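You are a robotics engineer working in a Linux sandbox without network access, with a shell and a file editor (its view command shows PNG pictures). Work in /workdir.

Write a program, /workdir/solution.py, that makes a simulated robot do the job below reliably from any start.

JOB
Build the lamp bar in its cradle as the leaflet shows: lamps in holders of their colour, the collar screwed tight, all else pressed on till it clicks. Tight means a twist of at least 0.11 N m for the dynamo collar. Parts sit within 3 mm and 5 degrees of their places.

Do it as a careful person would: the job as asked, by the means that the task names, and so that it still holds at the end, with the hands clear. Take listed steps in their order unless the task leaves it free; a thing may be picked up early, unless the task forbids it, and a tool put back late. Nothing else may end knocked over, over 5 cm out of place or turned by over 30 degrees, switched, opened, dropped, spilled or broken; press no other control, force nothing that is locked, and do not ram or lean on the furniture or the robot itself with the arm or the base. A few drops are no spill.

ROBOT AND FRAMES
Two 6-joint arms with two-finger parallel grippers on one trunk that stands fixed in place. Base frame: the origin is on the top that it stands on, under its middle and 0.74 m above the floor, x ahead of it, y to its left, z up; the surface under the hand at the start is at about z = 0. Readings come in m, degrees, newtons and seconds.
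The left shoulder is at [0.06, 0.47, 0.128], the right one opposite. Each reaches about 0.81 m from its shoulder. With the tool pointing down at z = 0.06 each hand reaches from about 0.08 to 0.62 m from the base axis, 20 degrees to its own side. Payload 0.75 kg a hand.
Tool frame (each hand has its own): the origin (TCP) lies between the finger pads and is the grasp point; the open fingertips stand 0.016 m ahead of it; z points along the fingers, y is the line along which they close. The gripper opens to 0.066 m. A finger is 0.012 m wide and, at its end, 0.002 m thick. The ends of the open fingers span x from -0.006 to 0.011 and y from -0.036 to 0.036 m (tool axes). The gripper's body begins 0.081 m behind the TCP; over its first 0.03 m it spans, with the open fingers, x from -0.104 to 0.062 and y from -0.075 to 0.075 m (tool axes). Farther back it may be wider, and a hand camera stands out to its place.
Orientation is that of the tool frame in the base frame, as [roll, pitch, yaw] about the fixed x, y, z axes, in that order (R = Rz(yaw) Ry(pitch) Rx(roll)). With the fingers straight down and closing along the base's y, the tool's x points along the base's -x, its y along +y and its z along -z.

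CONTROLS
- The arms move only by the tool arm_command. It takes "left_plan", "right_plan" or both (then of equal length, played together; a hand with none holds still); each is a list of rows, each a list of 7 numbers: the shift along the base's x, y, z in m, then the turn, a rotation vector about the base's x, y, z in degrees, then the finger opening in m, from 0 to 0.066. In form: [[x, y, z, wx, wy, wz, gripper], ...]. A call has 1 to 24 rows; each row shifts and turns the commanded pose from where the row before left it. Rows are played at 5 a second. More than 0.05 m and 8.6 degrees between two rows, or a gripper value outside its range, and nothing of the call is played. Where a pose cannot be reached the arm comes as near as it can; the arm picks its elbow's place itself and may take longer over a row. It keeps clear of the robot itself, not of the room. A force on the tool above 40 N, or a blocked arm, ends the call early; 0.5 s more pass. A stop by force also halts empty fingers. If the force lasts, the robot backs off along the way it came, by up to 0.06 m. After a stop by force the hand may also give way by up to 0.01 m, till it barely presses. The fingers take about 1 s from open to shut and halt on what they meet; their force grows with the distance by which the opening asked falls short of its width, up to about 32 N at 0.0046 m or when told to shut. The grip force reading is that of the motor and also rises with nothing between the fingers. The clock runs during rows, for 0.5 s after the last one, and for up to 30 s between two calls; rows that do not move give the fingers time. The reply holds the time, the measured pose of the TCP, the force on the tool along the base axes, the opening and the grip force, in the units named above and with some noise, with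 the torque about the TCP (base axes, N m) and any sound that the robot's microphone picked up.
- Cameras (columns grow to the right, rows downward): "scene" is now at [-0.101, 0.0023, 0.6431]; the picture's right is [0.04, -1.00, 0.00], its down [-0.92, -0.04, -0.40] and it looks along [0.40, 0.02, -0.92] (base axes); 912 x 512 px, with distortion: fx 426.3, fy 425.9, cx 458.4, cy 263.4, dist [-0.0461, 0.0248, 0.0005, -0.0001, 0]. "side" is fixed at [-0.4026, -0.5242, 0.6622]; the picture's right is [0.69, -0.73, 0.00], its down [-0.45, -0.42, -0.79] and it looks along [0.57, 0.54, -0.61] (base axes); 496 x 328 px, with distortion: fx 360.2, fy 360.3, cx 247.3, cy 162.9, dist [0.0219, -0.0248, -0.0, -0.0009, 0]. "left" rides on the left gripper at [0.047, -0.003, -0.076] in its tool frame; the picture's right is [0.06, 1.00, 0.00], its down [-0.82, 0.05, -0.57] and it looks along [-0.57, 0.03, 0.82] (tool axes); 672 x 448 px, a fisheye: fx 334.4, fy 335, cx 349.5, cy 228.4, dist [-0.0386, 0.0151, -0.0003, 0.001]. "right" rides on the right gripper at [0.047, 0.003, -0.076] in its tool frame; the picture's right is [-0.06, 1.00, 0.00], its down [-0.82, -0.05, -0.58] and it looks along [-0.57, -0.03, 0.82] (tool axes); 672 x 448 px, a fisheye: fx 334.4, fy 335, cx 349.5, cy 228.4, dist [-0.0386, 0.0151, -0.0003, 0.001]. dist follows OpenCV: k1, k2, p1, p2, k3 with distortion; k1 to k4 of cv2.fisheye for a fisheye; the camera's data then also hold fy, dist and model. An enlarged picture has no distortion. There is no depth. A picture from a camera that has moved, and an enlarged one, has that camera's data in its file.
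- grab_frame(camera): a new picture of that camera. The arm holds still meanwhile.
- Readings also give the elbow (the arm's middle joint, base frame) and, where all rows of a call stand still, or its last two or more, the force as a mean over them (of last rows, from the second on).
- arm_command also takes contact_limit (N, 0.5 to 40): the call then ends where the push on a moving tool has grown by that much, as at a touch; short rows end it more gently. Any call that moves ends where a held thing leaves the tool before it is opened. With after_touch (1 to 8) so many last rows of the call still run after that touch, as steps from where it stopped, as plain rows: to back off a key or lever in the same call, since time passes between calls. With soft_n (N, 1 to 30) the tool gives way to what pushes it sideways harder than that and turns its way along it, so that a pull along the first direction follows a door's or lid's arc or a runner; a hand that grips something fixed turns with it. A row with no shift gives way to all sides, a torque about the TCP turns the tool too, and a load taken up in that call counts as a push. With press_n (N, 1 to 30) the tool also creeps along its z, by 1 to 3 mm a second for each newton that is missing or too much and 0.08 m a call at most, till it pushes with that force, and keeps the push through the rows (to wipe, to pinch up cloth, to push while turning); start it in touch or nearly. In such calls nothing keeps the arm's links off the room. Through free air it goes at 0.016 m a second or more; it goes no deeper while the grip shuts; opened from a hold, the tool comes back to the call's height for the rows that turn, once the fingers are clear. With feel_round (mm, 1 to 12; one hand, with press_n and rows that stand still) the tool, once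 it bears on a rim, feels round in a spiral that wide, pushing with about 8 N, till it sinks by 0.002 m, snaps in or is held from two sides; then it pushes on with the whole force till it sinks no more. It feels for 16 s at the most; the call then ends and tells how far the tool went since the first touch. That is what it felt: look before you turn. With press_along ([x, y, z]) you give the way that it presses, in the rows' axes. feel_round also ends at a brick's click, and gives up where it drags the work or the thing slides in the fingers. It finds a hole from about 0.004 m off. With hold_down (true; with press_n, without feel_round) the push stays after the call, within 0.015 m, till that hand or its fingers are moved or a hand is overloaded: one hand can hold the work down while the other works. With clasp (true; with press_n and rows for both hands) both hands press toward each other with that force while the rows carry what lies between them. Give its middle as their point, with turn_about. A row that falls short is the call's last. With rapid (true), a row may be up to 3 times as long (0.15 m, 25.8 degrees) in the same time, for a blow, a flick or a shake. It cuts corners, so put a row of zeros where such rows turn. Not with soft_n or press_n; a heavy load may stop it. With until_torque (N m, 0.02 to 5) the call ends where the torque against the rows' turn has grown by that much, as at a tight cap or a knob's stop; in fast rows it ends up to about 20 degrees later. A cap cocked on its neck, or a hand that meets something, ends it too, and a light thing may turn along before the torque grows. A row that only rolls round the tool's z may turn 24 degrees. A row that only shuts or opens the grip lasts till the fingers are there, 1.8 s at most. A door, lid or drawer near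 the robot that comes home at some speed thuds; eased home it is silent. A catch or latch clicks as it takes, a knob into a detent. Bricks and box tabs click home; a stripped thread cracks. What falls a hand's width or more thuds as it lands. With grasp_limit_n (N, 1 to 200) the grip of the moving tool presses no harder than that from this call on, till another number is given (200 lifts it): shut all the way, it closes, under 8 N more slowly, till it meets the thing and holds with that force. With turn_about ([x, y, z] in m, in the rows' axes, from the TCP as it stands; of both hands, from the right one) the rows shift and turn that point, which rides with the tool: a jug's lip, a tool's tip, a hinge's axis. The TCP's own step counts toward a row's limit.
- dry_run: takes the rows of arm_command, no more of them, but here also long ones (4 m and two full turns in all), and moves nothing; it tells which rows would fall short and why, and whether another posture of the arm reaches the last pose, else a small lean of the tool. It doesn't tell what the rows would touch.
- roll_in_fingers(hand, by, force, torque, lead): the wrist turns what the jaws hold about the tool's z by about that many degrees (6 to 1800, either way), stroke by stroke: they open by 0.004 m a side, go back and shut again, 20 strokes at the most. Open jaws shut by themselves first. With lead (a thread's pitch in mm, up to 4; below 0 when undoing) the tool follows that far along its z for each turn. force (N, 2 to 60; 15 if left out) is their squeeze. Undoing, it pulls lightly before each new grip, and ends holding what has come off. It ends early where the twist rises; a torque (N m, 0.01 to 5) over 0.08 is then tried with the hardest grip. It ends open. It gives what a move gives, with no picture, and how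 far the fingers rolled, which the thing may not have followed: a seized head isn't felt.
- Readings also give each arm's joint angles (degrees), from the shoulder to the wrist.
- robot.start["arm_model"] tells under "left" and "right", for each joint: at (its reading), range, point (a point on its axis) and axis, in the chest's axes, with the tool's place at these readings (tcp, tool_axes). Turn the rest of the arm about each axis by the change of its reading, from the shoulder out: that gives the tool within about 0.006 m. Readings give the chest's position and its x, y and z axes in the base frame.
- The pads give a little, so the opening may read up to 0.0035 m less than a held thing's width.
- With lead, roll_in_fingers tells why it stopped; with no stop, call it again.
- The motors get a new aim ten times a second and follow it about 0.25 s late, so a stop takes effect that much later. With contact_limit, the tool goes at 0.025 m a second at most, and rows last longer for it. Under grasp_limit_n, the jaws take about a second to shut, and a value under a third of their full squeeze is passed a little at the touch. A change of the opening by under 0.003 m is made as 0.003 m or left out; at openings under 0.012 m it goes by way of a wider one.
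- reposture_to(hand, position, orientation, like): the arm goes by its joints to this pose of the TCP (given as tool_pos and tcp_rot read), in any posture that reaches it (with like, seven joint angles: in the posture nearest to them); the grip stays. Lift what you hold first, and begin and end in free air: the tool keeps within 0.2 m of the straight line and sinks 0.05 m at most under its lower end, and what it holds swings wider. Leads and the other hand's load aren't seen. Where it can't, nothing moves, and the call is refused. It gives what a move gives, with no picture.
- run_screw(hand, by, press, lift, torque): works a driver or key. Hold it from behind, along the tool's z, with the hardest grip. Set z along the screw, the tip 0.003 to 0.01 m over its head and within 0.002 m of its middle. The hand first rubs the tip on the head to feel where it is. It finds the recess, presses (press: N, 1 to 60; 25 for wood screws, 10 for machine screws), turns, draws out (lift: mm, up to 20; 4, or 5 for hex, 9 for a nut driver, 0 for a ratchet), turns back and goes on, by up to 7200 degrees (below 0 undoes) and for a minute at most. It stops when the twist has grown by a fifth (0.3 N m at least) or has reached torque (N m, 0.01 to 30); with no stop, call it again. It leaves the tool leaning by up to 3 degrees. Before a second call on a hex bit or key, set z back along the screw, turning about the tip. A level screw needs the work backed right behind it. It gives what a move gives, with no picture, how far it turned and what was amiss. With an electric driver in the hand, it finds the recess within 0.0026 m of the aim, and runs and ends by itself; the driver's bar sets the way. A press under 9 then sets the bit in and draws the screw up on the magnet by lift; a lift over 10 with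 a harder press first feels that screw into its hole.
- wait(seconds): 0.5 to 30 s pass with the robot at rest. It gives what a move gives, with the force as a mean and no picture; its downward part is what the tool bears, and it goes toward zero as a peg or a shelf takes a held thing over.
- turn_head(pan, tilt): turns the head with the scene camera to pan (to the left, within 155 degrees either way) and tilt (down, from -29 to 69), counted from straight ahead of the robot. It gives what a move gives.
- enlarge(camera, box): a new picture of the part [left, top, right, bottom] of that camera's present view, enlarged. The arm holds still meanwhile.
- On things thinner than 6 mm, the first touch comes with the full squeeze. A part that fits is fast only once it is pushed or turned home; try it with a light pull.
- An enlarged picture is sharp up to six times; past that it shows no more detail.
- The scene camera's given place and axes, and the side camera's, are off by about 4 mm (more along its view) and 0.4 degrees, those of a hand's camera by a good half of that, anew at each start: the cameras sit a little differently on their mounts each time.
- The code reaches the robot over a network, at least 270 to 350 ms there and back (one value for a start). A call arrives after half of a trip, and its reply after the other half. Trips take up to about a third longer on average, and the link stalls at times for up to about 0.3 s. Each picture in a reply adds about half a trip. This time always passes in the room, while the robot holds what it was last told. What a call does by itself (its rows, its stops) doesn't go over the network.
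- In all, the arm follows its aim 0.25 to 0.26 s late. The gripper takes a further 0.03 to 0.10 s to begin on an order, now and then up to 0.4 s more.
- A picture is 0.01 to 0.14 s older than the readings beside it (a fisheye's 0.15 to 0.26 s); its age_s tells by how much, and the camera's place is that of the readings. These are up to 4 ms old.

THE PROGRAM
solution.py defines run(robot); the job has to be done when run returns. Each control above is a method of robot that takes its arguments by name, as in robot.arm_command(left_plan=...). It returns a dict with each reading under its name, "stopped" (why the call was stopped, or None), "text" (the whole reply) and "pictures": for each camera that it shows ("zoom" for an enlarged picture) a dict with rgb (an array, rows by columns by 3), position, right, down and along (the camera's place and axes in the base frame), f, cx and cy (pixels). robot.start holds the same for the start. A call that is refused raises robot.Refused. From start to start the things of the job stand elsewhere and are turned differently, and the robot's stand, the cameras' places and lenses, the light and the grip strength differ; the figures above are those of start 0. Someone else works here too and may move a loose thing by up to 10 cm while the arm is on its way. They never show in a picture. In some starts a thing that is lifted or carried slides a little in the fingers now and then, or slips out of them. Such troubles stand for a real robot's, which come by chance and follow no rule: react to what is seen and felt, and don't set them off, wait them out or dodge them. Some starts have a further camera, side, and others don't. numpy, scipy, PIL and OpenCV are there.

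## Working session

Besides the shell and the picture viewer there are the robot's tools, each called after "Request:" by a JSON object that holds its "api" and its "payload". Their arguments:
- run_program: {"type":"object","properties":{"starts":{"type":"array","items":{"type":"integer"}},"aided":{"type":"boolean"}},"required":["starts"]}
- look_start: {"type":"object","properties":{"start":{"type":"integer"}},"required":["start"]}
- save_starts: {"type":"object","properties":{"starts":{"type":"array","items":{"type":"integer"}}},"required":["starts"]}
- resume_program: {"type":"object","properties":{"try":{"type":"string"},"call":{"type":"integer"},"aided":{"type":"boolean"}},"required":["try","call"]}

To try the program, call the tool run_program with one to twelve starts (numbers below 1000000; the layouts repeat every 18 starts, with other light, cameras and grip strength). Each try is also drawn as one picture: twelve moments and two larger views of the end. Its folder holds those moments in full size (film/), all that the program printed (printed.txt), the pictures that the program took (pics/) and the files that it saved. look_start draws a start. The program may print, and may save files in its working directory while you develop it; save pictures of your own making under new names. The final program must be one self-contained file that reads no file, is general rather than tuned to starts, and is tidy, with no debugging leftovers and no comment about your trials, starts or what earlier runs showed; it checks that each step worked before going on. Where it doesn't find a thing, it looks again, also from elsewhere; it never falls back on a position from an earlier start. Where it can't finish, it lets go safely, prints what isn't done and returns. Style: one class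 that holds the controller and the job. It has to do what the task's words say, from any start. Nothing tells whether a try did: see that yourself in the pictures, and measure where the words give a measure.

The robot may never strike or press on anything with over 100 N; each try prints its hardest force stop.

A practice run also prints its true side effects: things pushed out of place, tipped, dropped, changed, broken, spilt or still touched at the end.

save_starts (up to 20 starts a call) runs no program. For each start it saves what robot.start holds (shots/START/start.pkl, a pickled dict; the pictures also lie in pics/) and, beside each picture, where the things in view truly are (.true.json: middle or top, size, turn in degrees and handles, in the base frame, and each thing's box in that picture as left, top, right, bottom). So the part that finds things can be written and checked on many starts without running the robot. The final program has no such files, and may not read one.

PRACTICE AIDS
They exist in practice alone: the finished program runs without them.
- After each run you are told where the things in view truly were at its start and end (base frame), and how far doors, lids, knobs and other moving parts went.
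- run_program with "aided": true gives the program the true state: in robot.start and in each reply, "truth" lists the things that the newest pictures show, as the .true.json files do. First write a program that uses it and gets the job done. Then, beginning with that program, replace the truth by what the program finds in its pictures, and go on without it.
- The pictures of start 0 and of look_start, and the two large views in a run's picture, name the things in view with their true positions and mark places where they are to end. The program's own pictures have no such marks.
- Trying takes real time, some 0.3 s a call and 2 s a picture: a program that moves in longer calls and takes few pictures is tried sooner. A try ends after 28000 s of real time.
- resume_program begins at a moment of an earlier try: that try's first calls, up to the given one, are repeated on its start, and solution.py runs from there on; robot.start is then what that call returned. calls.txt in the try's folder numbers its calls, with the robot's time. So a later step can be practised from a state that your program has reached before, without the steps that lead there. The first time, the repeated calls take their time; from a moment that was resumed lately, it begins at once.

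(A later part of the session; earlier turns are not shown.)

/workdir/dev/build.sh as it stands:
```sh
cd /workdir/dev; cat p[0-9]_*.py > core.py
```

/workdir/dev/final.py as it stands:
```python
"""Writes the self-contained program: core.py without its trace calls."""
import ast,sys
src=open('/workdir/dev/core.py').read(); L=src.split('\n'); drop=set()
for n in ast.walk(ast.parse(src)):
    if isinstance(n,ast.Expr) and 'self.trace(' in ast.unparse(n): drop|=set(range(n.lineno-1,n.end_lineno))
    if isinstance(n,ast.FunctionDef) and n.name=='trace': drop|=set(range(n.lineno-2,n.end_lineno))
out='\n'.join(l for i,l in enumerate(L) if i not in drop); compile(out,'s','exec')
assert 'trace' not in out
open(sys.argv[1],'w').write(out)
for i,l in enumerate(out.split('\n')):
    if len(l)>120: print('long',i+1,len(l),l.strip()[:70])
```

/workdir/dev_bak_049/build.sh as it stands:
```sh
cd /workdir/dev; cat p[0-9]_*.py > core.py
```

```bash
cd /workdir/dev; sh build.sh; python final.py ../solution.py; cp ../solution.py ../solution_053.py; diff ../solution_050.py ../solution.py
```

```text
1005a1006,1007
>         if ends[1] < -0.01 or self.back_room(hand, goal) < -3 * MM:
>             return None
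1016c1018,1019
<             if joint_room(path).min() < min(0, joint_room(start)):
---
>             over_table = self.clearance(hand, path, opening, [], load)
>             if joint_room(path).min() < min(0, joint_room(start)) or over_table.min() < min(0, over_table[0]) - 3 * MM:
1035c1038
<             if path is None or self.back_room(hand, goal) < -3 * MM:
---
>             if path is None:
1800,1801c1803,1806
<         """Lays the held part down in a resting pose, and gives the pose in which it is left."""
<         hand, tool = self.held.hand, rest @ inverse(self.held.in_hand)
---
>         """Lays the held part down to rest, turned about its axis as the posture has it; gives its pose there."""
>         hand, in_hand = self.held.hand, self.held.in_hand
>         rest = aligned(self.true_pose(hand, posture) @ in_hand, rest)
>         tool = rest @ inverse(in_hand)
2022,2023c2027,2029
<         rest = leaning(spots[0], bearing(SHOULDER[held.hand] - spots[0]), 0, 0) @ held.in_hand
<         return self.put_down(shifted(rest, -carry(rest, PARTS[held.kind].hull)[:, 2].min() * EZ), self.PARKED)
---
>         tool = leaning(spots[0], bearing(SHOULDER[held.hand] - spots[0]), 0, 0)
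>         tool = shifted(tool, -carry(tool @ held.in_hand, PARTS[held.kind].hull)[:, 2].min() * EZ)
>         return self.put_down(tool @ held.in_hand, self.posture(held.hand, tool, self.PARKED))
```

Request:
{"api": "run_program", "payload": {"starts": [172,190,182,183,185,186,187,189,191,192,194,206]}}

```text
start 172: the program ran to its end; ended at 1530 s after 711 calls; force stops 0; side effects: none; picture: runs/053_start172/film.png
truly, at the start (base frame, m): dynamo middle [0.396, -0.137, 0.012], turned -44.0 degrees; dynamo collar middle [0.42, -0.059, 0.021], turned -84.0 degrees; blinker block middle [0.41, -0.294, 0.007], turned 72.0 degrees; red lamp middle [0.425, 0.245, 0.007], turned 166.0 degrees; green lamp middle [0.268, 0.306, 0.007], turned -175.0 degrees; yellow lamp middle [0.433, 0.187, 0.007], turned 92.0 degrees; yellow lamp middle [0.262, 0.398, 0.007], turned -173.0 degrees; green lamp middle [0.496, 0.262, 0.007], turned 138.0 degrees; red lamp middle [0.351, 0.12, 0.013], turned 2.0 degrees; lamp lens middle [0.397, 0.306, 0.012], turned 107.0 degrees; lamp lens middle [0.434, 0.08, 0.012], turned -78.0 degrees; lamp lens middle [0.28, 0.03, 0.012], turned 132.0 degrees; lamp lens middle [0.374, 0.377, 0.012], turned 144.0 degrees; lamp lens middle [0.361, 0.029, 0.018], turned -108.0 degrees; lamp lens middle [0.211, 0.249, 0.012], turned 130.0 degrees; propeller middle [0.23, -0.417, 0.008], turned -155.0 degrees
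truly, at the end (base frame, m): dynamo middle [0.22, -0.014, 0.06], turned -93.0 degrees; dynamo collar middle [0.22, -0.014, 0.045], turned -56.0 degrees; blinker block middle [0.22, -0.064, 0.031], turned -90.0 degrees; red lamp middle [0.22, 0.151, 0.034], turned 90.0 degrees; green lamp middle [0.22, 0.111, 0.034], turned 89.0 degrees; yellow lamp middle [0.221, -0.098, 0.034], turned -107.0 degrees; yellow lamp middle [0.22, 0.071, 0.034], turned 117.0 degrees; green lamp middle [0.22, -0.139, 0.034], turned 149.0 degrees; red lamp middle [0.221, -0.178, 0.034], turned -136.0 degrees; lamp lens middle [0.22, 0.071, 0.039], turned 104.0 degrees; lamp lens middle [0.22, -0.139, 0.039], turned -124.0 degrees; lamp lens middle [0.22, -0.179, 0.039], turned -87.0 degrees; lamp lens middle [0.22, 0.111, 0.039], turned 91.0 degrees; lamp lens middle [0.22, -0.099, 0.039], turned -105.0 degrees; lamp lens middle [0.22, 0.151, 0.039], turned 121.0 degrees; propeller middle [0.23, -0.001, 0.076], turned 150.0 degrees
The lamp bar is built.

start 190: the program ran to its end; ended at 1523 s after 720 calls; force stops 0; side effects: none; picture: runs/053_start190/film.png
truly, at the start (base frame, m): dynamo middle [0.396, -0.137, 0.012], turned -44.0 degrees; dynamo collar middle [0.42, -0.059, 0.021], turned -84.0 degrees; blinker block middle [0.41, -0.294, 0.007], turned 72.0 degrees; red lamp middle [0.425, 0.245, 0.007], turned 166.0 degrees; green lamp middle [0.268, 0.306, 0.007], turned -175.0 degrees; yellow lamp middle [0.433, 0.187, 0.007], turned 92.0 degrees; yellow lamp middle [0.262, 0.398, 0.007], turned -173.0 degrees; green lamp middle [0.496, 0.262, 0.007], turned 138.0 degrees; red lamp middle [0.351, 0.12, 0.013], turned 2.0 degrees; lamp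 lens middle [0.397, 0.306, 0.012], turned 107.0 degrees; lamp lens middle [0.434, 0.08, 0.012], turned -78.0 degrees; lamp lens middle [0.28, 0.03, 0.012], turned 132.0 degrees; lamp lens middle [0.374, 0.377, 0.012], turned 144.0 degrees; lamp lens middle [0.361, 0.029, 0.018], turned -108.0 degrees; lamp lens middle [0.211, 0.249, 0.012], turned 130.0 degrees; propeller middle [0.23, -0.417, 0.008], turned -155.0 degrees
truly, at the end (base frame, m): dynamo middle [0.221, -0.014, 0.06], turned -89.0 degrees; dynamo collar middle [0.22, -0.014, 0.045], turned -64.0 degrees; blinker block middle [0.22, -0.064, 0.031], turned -91.0 degrees; red lamp middle [0.22, 0.151, 0.034], turned 91.0 degrees; green lamp middle [0.22, 0.111, 0.034], turned 115.0 degrees; yellow lamp middle [0.22, -0.099, 0.034], turned -136.0 degrees; yellow lamp middle [0.22, 0.071, 0.034], turned 104.0 degrees; green lamp middle [0.221, -0.139, 0.034], turned -105.0 degrees; red lamp middle [0.22, -0.179, 0.034], turned -47.0 degrees; lamp lens middle [0.22, 0.071, 0.039], turned 108.0 degrees; lamp lens middle [0.22, -0.139, 0.039], turned -123.0 degrees; lamp lens middle [0.22, -0.179, 0.039], turned -95.0 degrees; lamp lens middle [0.22, 0.111, 0.039], turned 89.0 degrees; lamp lens middle [0.22, -0.099, 0.039], turned -106.0 degrees; lamp lens middle [0.221, 0.151, 0.039], turned 90.0 degrees; propeller middle [0.23, -0.001, 0.076], turned 150.0 degrees
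lens: the lens is not where it was
The lamp bar is built.

start 182: the program ran to its end; ended at 1773 s after 833 calls; force stops 0; side effects: none; picture: runs/053_start182/film.png
truly, at the start (base frame, m): dynamo middle [0.294, -0.191, 0.012], turned -38.0 degrees; dynamo collar middle [0.471, -0.228, 0.021], turned 57.0 degrees; blinker block middle [0.313, -0.261, 0.007], turned 104.0 degrees; red lamp middle [0.488, 0.235, 0.007], turned -144.0 degrees; green lamp middle [0.227, 0.278, 0.007], turned -72.0 degrees; yellow lamp middle [0.475, 0.085, 0.007], turned -16.0 degrees; yellow lamp middle [0.204, 0.058, 0.007], turned -60.0 degrees; green lamp middle [0.451, 0.411, 0.007], turned -108.0 degrees; red lamp middle [0.373, 0.362, 0.007], turned 76.0 degrees; lamp lens middle [0.217, 0.351, 0.012], turned 91.0 degrees; lamp lens middle [0.199, 0.185, 0.012], turned -53.0 degrees; lamp lens middle [0.409, 0.279, 0.018], turned 142.0 degrees; lamp lens middle [0.535, 0.299, 0.012], turned -110.0 degrees; lamp lens middle [0.328, 0.114, 0.012], turned 173.0 degrees; lamp lens middle [0.465, -0.009, 0.012], turned 73.0 degrees; propeller middle [0.296, -0.342, 0.008], turned 17.0 degrees
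truly, at the end (base frame, m): dynamo middle [0.27, 0.036, 0.06], turned 89.0 degrees; dynamo collar middle [0.27, 0.036, 0.045], turned 101.0 degrees; blinker block middle [0.27, -0.014, 0.031], turned 90.0 degrees; red lamp middle [0.271, -0.129, 0.034], turned -107.0 degrees; green lamp middle [0.271, -0.089, 0.034], turned 137.0 degrees; yellow lamp middle [0.27, -0.049, 0.034], turned -150.0 degrees; yellow lamp middle [0.27, 0.121, 0.034], turned 119.0 degrees; green lamp middle [0.269, 0.161, 0.034], turned 87.0 degrees; red lamp middle [0.269, 0.201, 0.034], turned 101.0 degrees; lamp lens middle [0.269, 0.161, 0.039], turned 104.0 degrees; lamp lens middle [0.27, -0.089, 0.039], turned -104.0 degrees; lamp lens middle [0.269, 0.201, 0.039], turned 127.0 degrees; lamp lens middle [0.271, -0.129, 0.039], turned -120.0 degrees; lamp lens middle [0.27, -0.049, 0.039], turned -105.0 degrees; lamp lens middle [0.27, 0.121, 0.039], turned 121.0 degrees; propeller middle [0.254, 0.038, 0.076], turned -90.0 degrees
The lamp bar is built.

start 183: the program ran to its end; ended at 1629 s after 753 calls; force stops 0; side effects: none; picture: runs/053_start183/film.png
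truly, at the start (base frame, m): dynamo middle [0.166, -0.176, 0.012], turned -5.0 degrees; dynamo collar middle [0.354, -0.111, 0.027], turned 144.0 degrees; blinker block middle [0.442, -0.216, 0.007], turned 25.0 degrees; red lamp middle [0.419, 0.297, 0.013], turned -65.0 degrees; green lamp middle [0.475, 0.362, 0.007], turned -104.0 degrees; yellow lamp middle [0.199, -0.034, 0.007], turned 27.0 degrees; yellow lamp middle [0.207, 0.292, 0.007], turned 162.0 degrees; green lamp middle [0.479, 0.166, 0.007], turned -76.0 degrees; red lamp middle [0.271, 0.319, 0.007], turned -121.0 degrees; lamp lens middle [0.331, 0.147, 0.012], turned -18.0 degrees; lamp lens middle [0.223, 0.387, 0.012], turned 14.0 degrees; lamp lens middle [0.332, 0.293, 0.012], turned -180.0 degrees; lamp lens middle [0.506, 0.275, 0.012], turned 21.0 degrees; lamp lens middle [0.396, 0.043, 0.013], turned -83.0 degrees; lamp lens middle [0.47, 0.0, 0.012], turned 41.0 degrees; propeller middle [0.227, -0.314, 0.008], turned -87.0 degrees
truly, at the end (base frame, m): dynamo middle [0.27, 0.036, 0.06], turned -90.0 degrees; dynamo collar middle [0.27, 0.036, 0.045], turned 162.0 degrees; blinker block middle [0.27, -0.014, 0.031], turned 90.0 degrees; red lamp middle [0.27, -0.128, 0.034], turned -104.0 degrees; green lamp middle [0.271, -0.088, 0.034], turned 30.0 degrees; yellow lamp middle [0.271, -0.049, 0.034], turned -118.0 degrees; yellow lamp middle [0.271, 0.121, 0.034], turned 117.0 degrees; green lamp middle [0.27, 0.161, 0.034], turned 90.0 degrees; red lamp middle [0.271, 0.201, 0.034], turned 90.0 degrees; lamp lens middle [0.27, 0.201, 0.039], turned 101.0 degrees; lamp lens middle [0.27, 0.161, 0.039], turned 106.0 degrees; lamp lens middle [0.27, 0.121, 0.039], turned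 105.0 degrees; lamp lens middle [0.27, -0.089, 0.039], turned -106.0 degrees; lamp lens middle [0.27, -0.129, 0.039], turned 149.0 degrees; lamp lens middle [0.27, -0.049, 0.039], turned -105.0 degrees; propeller middle [0.255, 0.039, 0.076], turned -91.0 degrees
green lamp: the green lamp is not where it was
The lamp bar is built.

start 185: the program ran to its end; ended at 1610 s after 717 calls; force stops 0; side effects: none; picture: runs/053_start185/film.png
truly, at the start (base frame, m): dynamo middle [0.37, 0.06, 0.012], turned 73.0 degrees; dynamo collar middle [0.438, -0.164, 0.024], turned 157.0 degrees; blinker block middle [0.335, -0.113, 0.009], turned 89.0 degrees; red lamp middle [0.348, 0.355, 0.007], turned 29.0 degrees; green lamp middle [0.326, 0.113, 0.007], turned 121.0 degrees; yellow lamp middle [0.482, 0.103, 0.007], turned -54.0 degrees; yellow lamp middle [0.4, 0.119, 0.013], turned -32.0 degrees; green lamp middle [0.563, 0.303, 0.007], turned 20.0 degrees; red lamp middle [0.292, 0.359, 0.007], turned 9.0 degrees; lamp lens middle [0.191, -0.032, 0.012], turned -138.0 degrees; lamp lens middle [0.208, 0.157, 0.012], turned 98.0 degrees; lamp lens middle [0.473, 0.363, 0.012], turned -18.0 degrees; lamp lens middle [0.468, 0.033, 0.012], turned -115.0 degrees; lamp lens middle [0.476, 0.167, 0.012], turned -96.0 degrees; lamp lens middle [0.324, 0.196, 0.012], turned 87.0 degrees; propeller middle [0.25, -0.358, 0.008], turned -100.0 degrees
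truly, at the end (base frame, m): dynamo middle [0.27, 0.037, 0.06], turned 91.0 degrees; dynamo collar middle [0.27, 0.037, 0.045], turned -142.0 degrees; blinker block middle [0.27, -0.013, 0.031], turned 91.0 degrees; red lamp middle [0.27, -0.128, 0.034], turned -106.0 degrees; green lamp middle [0.27, -0.088, 0.034], turned -76.0 degrees; yellow lamp middle [0.27, 0.122, 0.034], turned 116.0 degrees; yellow lamp middle [0.27, -0.048, 0.034], turned -104.0 degrees; green lamp middle [0.27, 0.162, 0.034], turned 121.0 degrees; red lamp middle [0.27, 0.202, 0.034], turned 95.0 degrees; lamp lens middle [0.27, 0.202, 0.039], turned 134.0 degrees; lamp lens middle [0.27, 0.162, 0.039], turned 90.0 degrees; lamp lens middle [0.27, 0.122, 0.039], turned 166.0 degrees; lamp lens middle [0.27, -0.048, 0.039], turned -74.0 degrees; lamp lens middle [0.27, -0.088, 0.039], turned -91.0 degrees; lamp lens middle [0.27, -0.128, 0.039], turned -90.0 degrees; propeller middle [0.254, 0.039, 0.076], turned -90.0 degrees
propeller: the propeller is not where it was
The lamp bar is built.

start 186: the program ran to its end; ended at 1552 s after 779 calls; force stops 0; side effects: none; picture: runs/053_start186/film.png
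truly, at the start (base frame, m): dynamo middle [0.298, -0.121, 0.012], turned -91.0 degrees; dynamo collar middle [0.315, -0.043, 0.021], turned -93.0 degrees; blinker block middle [0.19, -0.257, 0.007], turned 90.0 degrees; red lamp middle [0.335, 0.024, 0.007], turned -162.0 degrees; green lamp middle [0.205, 0.357, 0.007], turned 167.0 degrees; yellow lamp middle [0.328, 0.153, 0.007], turned -135.0 degrees; yellow lamp middle [0.116, 0.331, 0.007], turned -15.0 degrees; green lamp middle [0.322, 0.326, 0.007], turned -166.0 degrees; red lamp middle [0.103, 0.224, 0.007], turned 126.0 degrees; lamp lens middle [0.165, 0.236, 0.012], turned 164.0 degrees; lamp lens middle [0.029, 0.309, 0.012], turned -59.0 degrees; lamp lens middle [0.168, 0.198, 0.013], turned 140.0 degrees; lamp lens middle [0.174, 0.111, 0.012], turned 140.0 degrees; lamp lens middle [0.418, 0.283, 0.012], turned -61.0 degrees; lamp lens middle [0.285, 0.255, 0.018], turned -76.0 degrees; propeller middle [0.308, -0.344, 0.008], turned -113.0 degrees
truly, at the end (base frame, m): dynamo middle [0.12, -0.014, 0.06], turned 92.0 degrees; dynamo collar middle [0.12, -0.014, 0.045], turned -70.0 degrees; blinker block middle [0.12, -0.064, 0.031], turned -90.0 degrees; red lamp middle [0.12, 0.151, 0.034], turned 105.0 degrees; green lamp middle [0.12, 0.111, 0.034], turned 79.0 degrees; yellow lamp middle [0.12, -0.099, 0.034], turned -120.0 degrees; yellow lamp middle [0.12, 0.071, 0.034], turned 88.0 degrees; green lamp middle [0.121, -0.139, 0.034], turned 28.0 degrees; red lamp middle [0.121, -0.179, 0.035], turned -104.0 degrees; lamp lens middle [0.12, 0.111, 0.039], turned 89.0 degrees; lamp lens middle [0.12, 0.151, 0.039], turned 106.0 degrees; lamp lens middle [0.12, 0.071, 0.039],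 turned 98.0 degrees; lamp lens middle [0.12, -0.099, 0.039], turned -103.0 degrees; lamp lens middle [0.121, -0.139, 0.039], turned -118.0 degrees; lamp lens middle [0.121, -0.179, 0.039], turned -119.0 degrees; propeller middle [0.127, -0.029, 0.076], turned 31.0 degrees
dynamo: the dynamo is not between the fingers as it should be
collar: the collar is not where it was
The lamp bar is built.

start 187: the program ran to its end; ended at 2815 s after 1231 calls; force stops 0; side effects: nl lens4 on the floor; picture: runs/053_start187/film.png
truly, at the start (base frame, m): dynamo middle [0.461, -0.148, 0.012], turned 136.0 degrees; dynamo collar middle [0.303, -0.226, 0.021], turned 2.0 degrees; blinker block middle [0.4, -0.218, 0.007], turned 53.0 degrees; red lamp middle [0.436, 0.295, 0.013], turned 137.0 degrees; green lamp middle [0.406, 0.238, 0.013], turned 152.0 degrees; yellow lamp middle [0.186, -0.213, 0.007], turned -14.0 degrees; yellow lamp middle [0.323, 0.121, 0.007], turned -41.0 degrees; green lamp middle [0.463, -0.003, 0.007], turned -152.0 degrees; red lamp middle [0.476, 0.184, 0.007], turned 109.0 degrees; lamp lens middle [0.321, 0.088, 0.012], turned -84.0 degrees; lamp lens middle [0.298, 0.327, 0.012], turned -17.0 degrees; lamp lens middle [0.321, 0.265, 0.012], turned 110.0 degrees; lamp lens middle [0.332, 0.393, 0.012], turned -114.0 degrees; lamp lens middle [0.507, 0.251, 0.013], turned 179.0 degrees; lamp lens middle [0.483, 0.364, 0.012], turned -162.0 degrees; propeller middle [0.221, -0.377, 0.008], turned 45.0 degrees
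truly, at the end (base frame, m): dynamo middle [0.27, 0.037, 0.06], turned -93.0 degrees; dynamo collar middle [0.27, 0.037, 0.045], turned 18.0 degrees; blinker block middle [0.27, -0.013, 0.031], turned 90.0 degrees; red lamp middle [0.27, 0.201, 0.034], turned -178.0 degrees; green lamp middle [0.27, 0.161, 0.034], turned 119.0 degrees; yellow lamp middle [0.27, 0.122, 0.034], turned 89.0 degrees; yellow lamp middle [0.27, -0.048, 0.034], turned 13.0 degrees; green lamp middle [0.269, -0.088, 0.034], turned -105.0 degrees; red lamp middle [0.269, -0.128, 0.034], turned -151.0 degrees; lamp lens middle [0.269, -0.088, 0.039], turned -63.0 degrees; lamp lens middle [0.27, 0.162, 0.039], turned 105.0 degrees; lamp lens middle [0.27, 0.122, 0.039], turned 104.0 degrees; lamp lens middle [0.27, 0.202, 0.039], turned 120.0 degrees; lamp lens middle [-0.335, -0.392, -0.727], turned -69.0 degrees; lamp lens middle [0.269, -0.048, 0.039], turned -75.0 degrees; propeller middle [0.221, -0.377, 0.008], turned 45.0 degrees
lens: the lens is not where it was
lens: the lens is not where it was
lens: the lens is not where it was
lens: the lens is not where it was
lens: the lens is not where it was
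lens: the lens is not where it was
lens: the lens is not where it was
lens: the lens is not where it was
lens: the lens slipped out of the fingers
Not done: no lens is to be found. Still to fit: lens, propeller, cap.

start 189: the program ran to its end; ended at 1639 s after 767 calls; force stops 0; side effects: none; picture: runs/053_start189/film.png
truly, at the start (base frame, m): dynamo middle [0.445, -0.008, 0.012], turned -11.0 degrees; dynamo collar middle [0.429, -0.158, 0.026], turned -65.0 degrees; blinker block middle [0.399, -0.314, 0.007], turned 117.0 degrees; red lamp middle [0.421, 0.328, 0.013], turned -158.0 degrees; green lamp middle [0.226, 0.324, 0.007], turned 157.0 degrees; yellow lamp middle [0.29, 0.345, 0.007], turned -45.0 degrees; yellow lamp middle [0.398, 0.23, 0.013], turned 151.0 degrees; green lamp middle [0.429, 0.152, 0.013], turned 106.0 degrees; red lamp middle [0.376, 0.469, 0.007], turned 78.0 degrees; lamp lens middle [0.272, 0.257, 0.012], turned 46.0 degrees; lamp lens middle [0.481, 0.188, 0.012], turned -17.0 degrees; lamp lens middle [0.543, 0.287, 0.012], turned 32.0 degrees; lamp lens middle [0.196, 0.218, 0.012], turned -119.0 degrees; lamp lens middle [0.509, 0.395, 0.012], turned 82.0 degrees; lamp lens middle [0.367, 0.387, 0.012], turned -36.0 degrees; propeller middle [0.202, -0.321, 0.008], turned 134.0 degrees
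truly, at the end (base frame, m): dynamo middle [0.27, 0.036, 0.06], turned 90.0 degrees; dynamo collar middle [0.27, 0.036, 0.045], turned -31.0 degrees; blinker block middle [0.27, -0.014, 0.031], turned 89.0 degrees; red lamp middle [0.271, -0.129, 0.034], turned -90.0 degrees; green lamp middle [0.271, -0.089, 0.034], turned -106.0 degrees; yellow lamp middle [0.27, 0.121, 0.034], turned 62.0 degrees; yellow lamp middle [0.271, -0.049, 0.034], turned -45.0 degrees; green lamp middle [0.27, 0.161, 0.034], turned 92.0 degrees; red lamp middle [0.27, 0.201, 0.034], turned 107.0 degrees; lamp lens middle [0.27, 0.161, 0.039], turned 104.0 degrees; lamp lens middle [0.271, -0.049, 0.039], turned -72.0 degrees; lamp lens middle [0.271, -0.089, 0.039], turned -105.0 degrees; lamp lens middle [0.27, 0.121, 0.039], turned 106.0 degrees; lamp lens middle [0.271, -0.129, 0.039], turned -120.0 degrees; lamp lens middle [0.27, 0.201, 0.039], turned 121.0 degrees; propeller middle [0.276, 0.021, 0.076], turned 29.0 degrees
collar: the collar is not where it was
The lamp bar is built.

start 191: the program ran to its end; ended at 1571 s after 711 calls; force stops 0; side effects: none; picture: runs/053_start191/film.png
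truly, at the start (base frame, m): dynamo middle [0.318, 0.28, 0.012], turned 53.0 degrees; dynamo collar middle [0.395, -0.119, 0.027], turned 6.0 degrees; blinker block middle [0.283, -0.26, 0.007], turned 95.0 degrees; red lamp middle [0.463, 0.036, 0.007], turned -145.0 degrees; green lamp middle [0.187, 0.29, 0.007], turned 154.0 degrees; yellow lamp middle [0.229, 0.353, 0.007], turned 1.0 degrees; yellow lamp middle [0.336, 0.226, 0.007], turned -127.0 degrees; green lamp middle [0.467, -0.131, 0.007], turned 57.0 degrees; red lamp middle [0.247, 0.279, 0.007], turned 169.0 degrees; lamp lens middle [0.487, 0.317, 0.012], turned 79.0 degrees; lamp lens middle [0.276, 0.403, 0.012], turned -91.0 degrees; lamp lens middle [0.42, 0.091, 0.018], turned 104.0 degrees; lamp lens middle [0.555, 0.336, 0.012], turned -53.0 degrees; lamp lens middle [0.475, 0.386, 0.012], turned 50.0 degrees; lamp lens middle [0.2, 0.081, 0.012], turned 49.0 degrees; propeller middle [0.336, -0.438, 0.008], turned -45.0 degrees
truly, at the end (base frame, m): dynamo middle [0.27, 0.036, 0.06], turned 90.0 degrees; dynamo collar middle [0.27, 0.036, 0.045], turned 20.0 degrees; blinker block middle [0.27, -0.014, 0.031], turned 89.0 degrees; red lamp middle [0.271, -0.128, 0.034], turned -143.0 degrees; green lamp middle [0.271, 0.162, 0.034], turned 106.0 degrees; yellow lamp middle [0.27, 0.121, 0.034], turned 88.0 degrees; yellow lamp middle [0.27, -0.049, 0.034], turned 107.0 degrees; green lamp middle [0.27, -0.088, 0.034], turned -153.0 degrees; red lamp middle [0.271, 0.201, 0.034], turned 104.0 degrees; lamp lens middle [0.27, 0.161, 0.039], turned 105.0 degrees; lamp lens middle [0.27, 0.201, 0.039], turned 136.0 degrees; lamp lens middle [0.27, 0.121, 0.039], turned 105.0 degrees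; lamp lens middle [0.27, -0.129, 0.039], turned -120.0 degrees; lamp lens middle [0.27, -0.089, 0.039], turned -91.0 degrees; lamp lens middle [0.27, -0.049, 0.039], turned -105.0 degrees; propeller middle [0.255, 0.039, 0.076], turned -91.0 degrees
The lamp bar is built.

start 192: the program ran to its end; ended at 539 s after 221 calls; force stops 0; side effects: nl bar tipped; picture: runs/053_start192/film.png
truly, at the start (base frame, m): dynamo middle [0.319, -0.111, 0.012], turned 7.0 degrees; dynamo collar middle [0.463, -0.199, 0.027], turned 101.0 degrees; blinker block middle [0.419, -0.334, 0.007], turned -113.0 degrees; red lamp middle [0.326, 0.147, 0.007], turned -107.0 degrees; green lamp middle [0.496, 0.324, 0.007], turned 153.0 degrees; yellow lamp middle [0.145, 0.288, 0.007], turned 138.0 degrees; yellow lamp middle [0.521, 0.266, 0.007], turned -22.0 degrees; green lamp middle [0.289, 0.278, 0.007], turned 111.0 degrees; red lamp middle [0.414, 0.04, 0.007], turned -175.0 degrees; lamp lens middle [0.422, 0.241, 0.018], turned 129.0 degrees; lamp lens middle [0.285, 0.412, 0.012], turned -89.0 degrees; lamp lens middle [0.478, 0.158, 0.012], turned -160.0 degrees; lamp lens middle [0.343, 0.046, 0.012], turned 177.0 degrees; lamp lens middle [0.33, 0.214, 0.012], turned 92.0 degrees; lamp lens middle [0.232, 0.311, 0.012], turned -105.0 degrees; propeller middle [0.191, -0.286, 0.008], turned 53.0 degrees
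truly, at the end (base frame, m): dynamo middle [0.302, 0.039, 0.042], turned -85.0 degrees; dynamo collar middle [0.288, 0.038, 0.038], turned 111.0 degrees; blinker block middle [0.419, -0.334, 0.007], turned -113.0 degrees; red lamp middle [0.326, 0.147, 0.007], turned -107.0 degrees; green lamp middle [0.496, 0.324, 0.007], turned 153.0 degrees; yellow lamp middle [0.145, 0.288, 0.007], turned 138.0 degrees; yellow lamp middle [0.521, 0.266, 0.007], turned -22.0 degrees; green lamp middle [0.289, 0.278, 0.007], turned 111.0 degrees; red lamp middle [0.414, 0.04, 0.007], turned -175.0 degrees; lamp lens middle [0.422, 0.241, 0.018], turned 129.0 degrees; lamp lens middle [0.285, 0.412, 0.012], turned -89.0 degrees; lamp lens middle [0.478, 0.158, 0.012], turned -160.0 degrees; lamp lens middle [0.343, 0.046, 0.012], turned 177.0 degrees; lamp lens middle [0.33, 0.214, 0.012], turned 92.0 degrees; lamp lens middle [0.232, 0.311, 0.012], turned -105.0 degrees; propeller middle [0.191, -0.286, 0.008], turned 53.0 degrees
Not done: the collar does not get tight. Still to fit: collar, blinker, yellow lamp, green lamp, red lamp, yellow lamp, green lamp, red lamp, lens, lens, lens, lens, lens, lens, propeller, cap.

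start 194: the program ran to its end; ended at 1539 s after 685 calls; force stops 0; side effects: none; picture: runs/053_start194/film.png
truly, at the start (base frame, m): dynamo middle [0.328, 0.012, 0.012], turned 163.0 degrees; dynamo collar middle [0.154, -0.154, 0.021], turned -147.0 degrees; blinker block middle [0.434, -0.289, 0.007], turned 113.0 degrees; red lamp middle [0.247, 0.378, 0.007], turned -68.0 degrees; green lamp middle [0.238, 0.28, 0.007], turned 80.0 degrees; yellow lamp middle [0.473, 0.074, 0.007], turned -122.0 degrees; yellow lamp middle [0.457, 0.415, 0.007], turned 151.0 degrees; green lamp middle [0.535, 0.306, 0.007], turned 26.0 degrees; red lamp middle [0.446, 0.365, 0.007], turned -114.0 degrees; lamp lens middle [0.48, 0.262, 0.012], turned 7.0 degrees; lamp lens middle [0.495, 0.154, 0.013], turned 164.0 degrees; lamp lens middle [0.184, 0.21, 0.012], turned 17.0 degrees; lamp lens middle [0.433, 0.122, 0.018], turned -165.0 degrees; lamp lens middle [0.323, 0.226, 0.015], turned 5.0 degrees; lamp lens middle [0.476, 0.009, 0.012], turned 74.0 degrees; propeller middle [0.198, -0.321, 0.008], turned -40.0 degrees
truly, at the end (base frame, m): dynamo middle [0.27, 0.036, 0.06], turned -90.0 degrees; dynamo collar middle [0.27, 0.036, 0.045], turned -145.0 degrees; blinker block middle [0.27, -0.014, 0.031], turned 90.0 degrees; red lamp middle [0.27, 0.201, 0.034], turned 106.0 degrees; green lamp middle [0.27, 0.161, 0.034], turned 89.0 degrees; yellow lamp middle [0.271, -0.049, 0.034], turned -31.0 degrees; yellow lamp middle [0.27, 0.121, 0.034], turned 120.0 degrees; green lamp middle [0.271, -0.089, 0.034], turned 165.0 degrees; red lamp middle [0.271, -0.129, 0.035], turned -91.0 degrees; lamp lens middle [0.27, 0.201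, 0.039], turned 138.0 degrees; lamp lens middle [0.271, -0.129, 0.039], turned 30.0 degrees; lamp lens middle [0.27, 0.121, 0.039], turned 106.0 degrees; lamp lens middle [0.27, 0.161, 0.039], turned 15.0 degrees; lamp lens middle [0.271, -0.089, 0.039], turned -90.0 degrees; lamp lens middle [0.271, -0.049, 0.039], turned -105.0 degrees; propeller middle [0.255, 0.038, 0.076], turned -90.0 degrees
green lamp: the green lamp is not where it was
The lamp bar is built.

start 206: the program ran to its end; ended at 1495 s after 691 calls; force stops 0; side effects: none; picture: runs/053_start206/film.png
truly, at the start (base frame, m): dynamo middle [0.178, -0.064, 0.012], turned -105.0 degrees; dynamo collar middle [0.185, -0.17, 0.025], turned 149.0 degrees; blinker block middle [0.194, -0.259, 0.007], turned -61.0 degrees; red lamp middle [0.171, 0.196, 0.007], turned -116.0 degrees; green lamp middle [0.038, 0.202, 0.007], turned 30.0 degrees; yellow lamp middle [0.283, 0.311, 0.007], turned 116.0 degrees; yellow lamp middle [0.07, 0.29, 0.007], turned 95.0 degrees; green lamp middle [0.314, -0.132, 0.007], turned 34.0 degrees; red lamp middle [0.193, 0.011, 0.007], turned 92.0 degrees; lamp lens middle [0.334, 0.103, 0.012], turned -112.0 degrees; lamp lens middle [0.33, 0.164, 0.012], turned -53.0 degrees; lamp lens middle [0.295, 0.215, 0.018], turned 5.0 degrees; lamp lens middle [0.117, 0.208, 0.012], turned -115.0 degrees; lamp lens middle [0.318, -0.002, 0.012], turned -123.0 degrees; lamp lens middle [0.231, 0.352, 0.012], turned -180.0 degrees; propeller middle [0.279, -0.439, 0.008], turned 80.0 degrees
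truly, at the end (base frame, m): dynamo middle [0.12, -0.014, 0.06], turned -90.0 degrees; dynamo collar middle [0.12, -0.014, 0.045], turned -149.0 degrees; blinker block middle [0.12, -0.064, 0.031], turned -90.0 degrees; red lamp middle [0.12, 0.151, 0.034], turned 135.0 degrees; green lamp middle [0.12, 0.111, 0.034], turned 73.0 degrees; yellow lamp middle [0.12, 0.071, 0.034], turned 75.0 degrees; yellow lamp middle [0.12, -0.099, 0.034], turned 28.0 degrees; green lamp middle [0.12, -0.138, 0.034], turned -92.0 degrees; red lamp middle [0.12, -0.179, 0.034], turned -90.0 degrees; lamp lens middle [0.12, 0.071, 0.039], turned 74.0 degrees; lamp lens middle [0.12, -0.179, 0.039], turned -120.0 degrees; lamp lens middle [0.12, 0.111, 0.039], turned 90.0 degrees; lamp lens middle [0.12, -0.139, 0.039], turned -105.0 degrees; lamp lens middle [0.12, -0.099, 0.039], turned -16.0 degrees; lamp lens middle [0.12, 0.151, 0.039], turned 121.0 degrees; propeller middle [0.127, -0.028, 0.076], turned 30.0 degrees
The lamp bar is built.
```

```bash
cd /workdir; ls runs/053_start192/pics/*.json | sed 's/.*\///' | awk -F_ '$1>70' | tr '\n' ' '; sed -n 95,221p runs/053_start192/calls.txt | awk '{printf "%s:%s:%s ", $1,$2,substr($4,1,5)} END{print ""}'
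```

```text
071_right.json 075_right.json 081_zoom.json 090_zoom.json 095_zoom.json 096_zoom.json 097_right.json 113_zoom.json 121_zoom.json 122_zoom.json 123_right.json 95:220.1:arm_c 96:220.5:enlar 97:221.2:enlar 98:221.8:grab_ 99:225.5:arm_c 100:226.9:arm_c 101:228.0:arm_c 102:229.1:arm_c 103:230.3:arm_c 104:231.4:arm_c 105:232.5:arm_c 106:233.6:arm_c 107:234.8:arm_c 108:236.1:arm_c 109:237.2:arm_c 110:238.3:arm_c 111:239.4:arm_c 112:240.7:arm_c 113:241.8:arm_c 114:243.1:arm_c 115:244.6:arm_c 116:249.7:arm_c 117:251.0:arm_c 118:252.1:arm_c 119:253.2:arm_c 120:318.3:roll_ 121:319.8:arm_c 122:325.7:arm_c 123:330.1:arm_c 124:331.4:arm_c 125:332.5:arm_c 126:333.9:arm_c 127:335.1:arm_c 128:360.0:roll_ 129:361.7:arm_c 130:367.4:arm_c 131:371.7:arm_c 132:373.2:arm_c 133:374.3:arm_c 134:375.6:arm_c 135:376.7:arm_c 136:377.7:arm_c 137:382.8:roll_ 138:384.2:arm_c 139:385.7:arm_c 140:387.3:arm_c 141:388.4:arm_c 142:389.6:arm_c 143:390.7:arm_c 144:396.0:roll_ 145:397.5:arm_c 146:399.0:arm_c 147:400.3:arm_c 148:401.4:arm_c 149:402.7:arm_c 150:403.8:arm_c 151:404.9:arm_c 152:405.9:arm_c 153:411.3:roll_ 154:412.8:arm_c 155:414.3:arm_c 156:415.7:arm_c 157:416.8:arm_c 158:417.9:arm_c 159:419.1:arm_c 160:424.3:roll_ 161:425.8:arm_c 162:427.4:arm_c 163:428.6:arm_c 164:429.7:arm_c 165:431.0:arm_c 166:432.1:arm_c 167:437.1:roll_ 168:438.6:arm_c 169:440.1:arm_c 170:441.3:arm_c 171:442.4:arm_c 172:443.9:arm_c 173:445.1:arm_c 174:450.2:roll_ 175:451.7:arm_c 176:453.3:arm_c 177:454.6:arm_c 178:455.6:arm_c 179:456.7:arm_c 180:457.9:arm_c 181:463.0:roll_ 182:464.4:arm_c 183:465.9:arm_c 184:467.2:arm_c 185:468.5:arm_c 186:469.8:arm_c 187:471.1:arm_c 188:472.6:arm_c 189:473.7:arm_c 190:478.6:roll_ 191:480.0:arm_c 192:481.5:arm_c 193:482.6:arm_c 194:483.9:arm_c 195:485.1:arm_c 196:490.2:roll_ 197:491.7:arm_c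 198:493.4:arm_c 199:494.7:arm_c 200:495.9:arm_c 201:497.2:arm_c 202:498.2:arm_c 203:503.0:roll_ 204:504.5:arm_c 205:505.9:arm_c 206:507.2:arm_c 207:508.2:arm_c 208:509.6:arm_c 209:510.6:arm_c 210:515.5:roll_ 211:517.0:arm_c 212:518.5:arm_c 213:519.8:arm_c 214:520.8:arm_c 215:521.9:arm_c 216:526.7:roll_ 217:528.2:arm_c 218:529.4:arm_c 219:530.9:arm_c 220:536.7:arm_c 221:538.8:arm_c 
```

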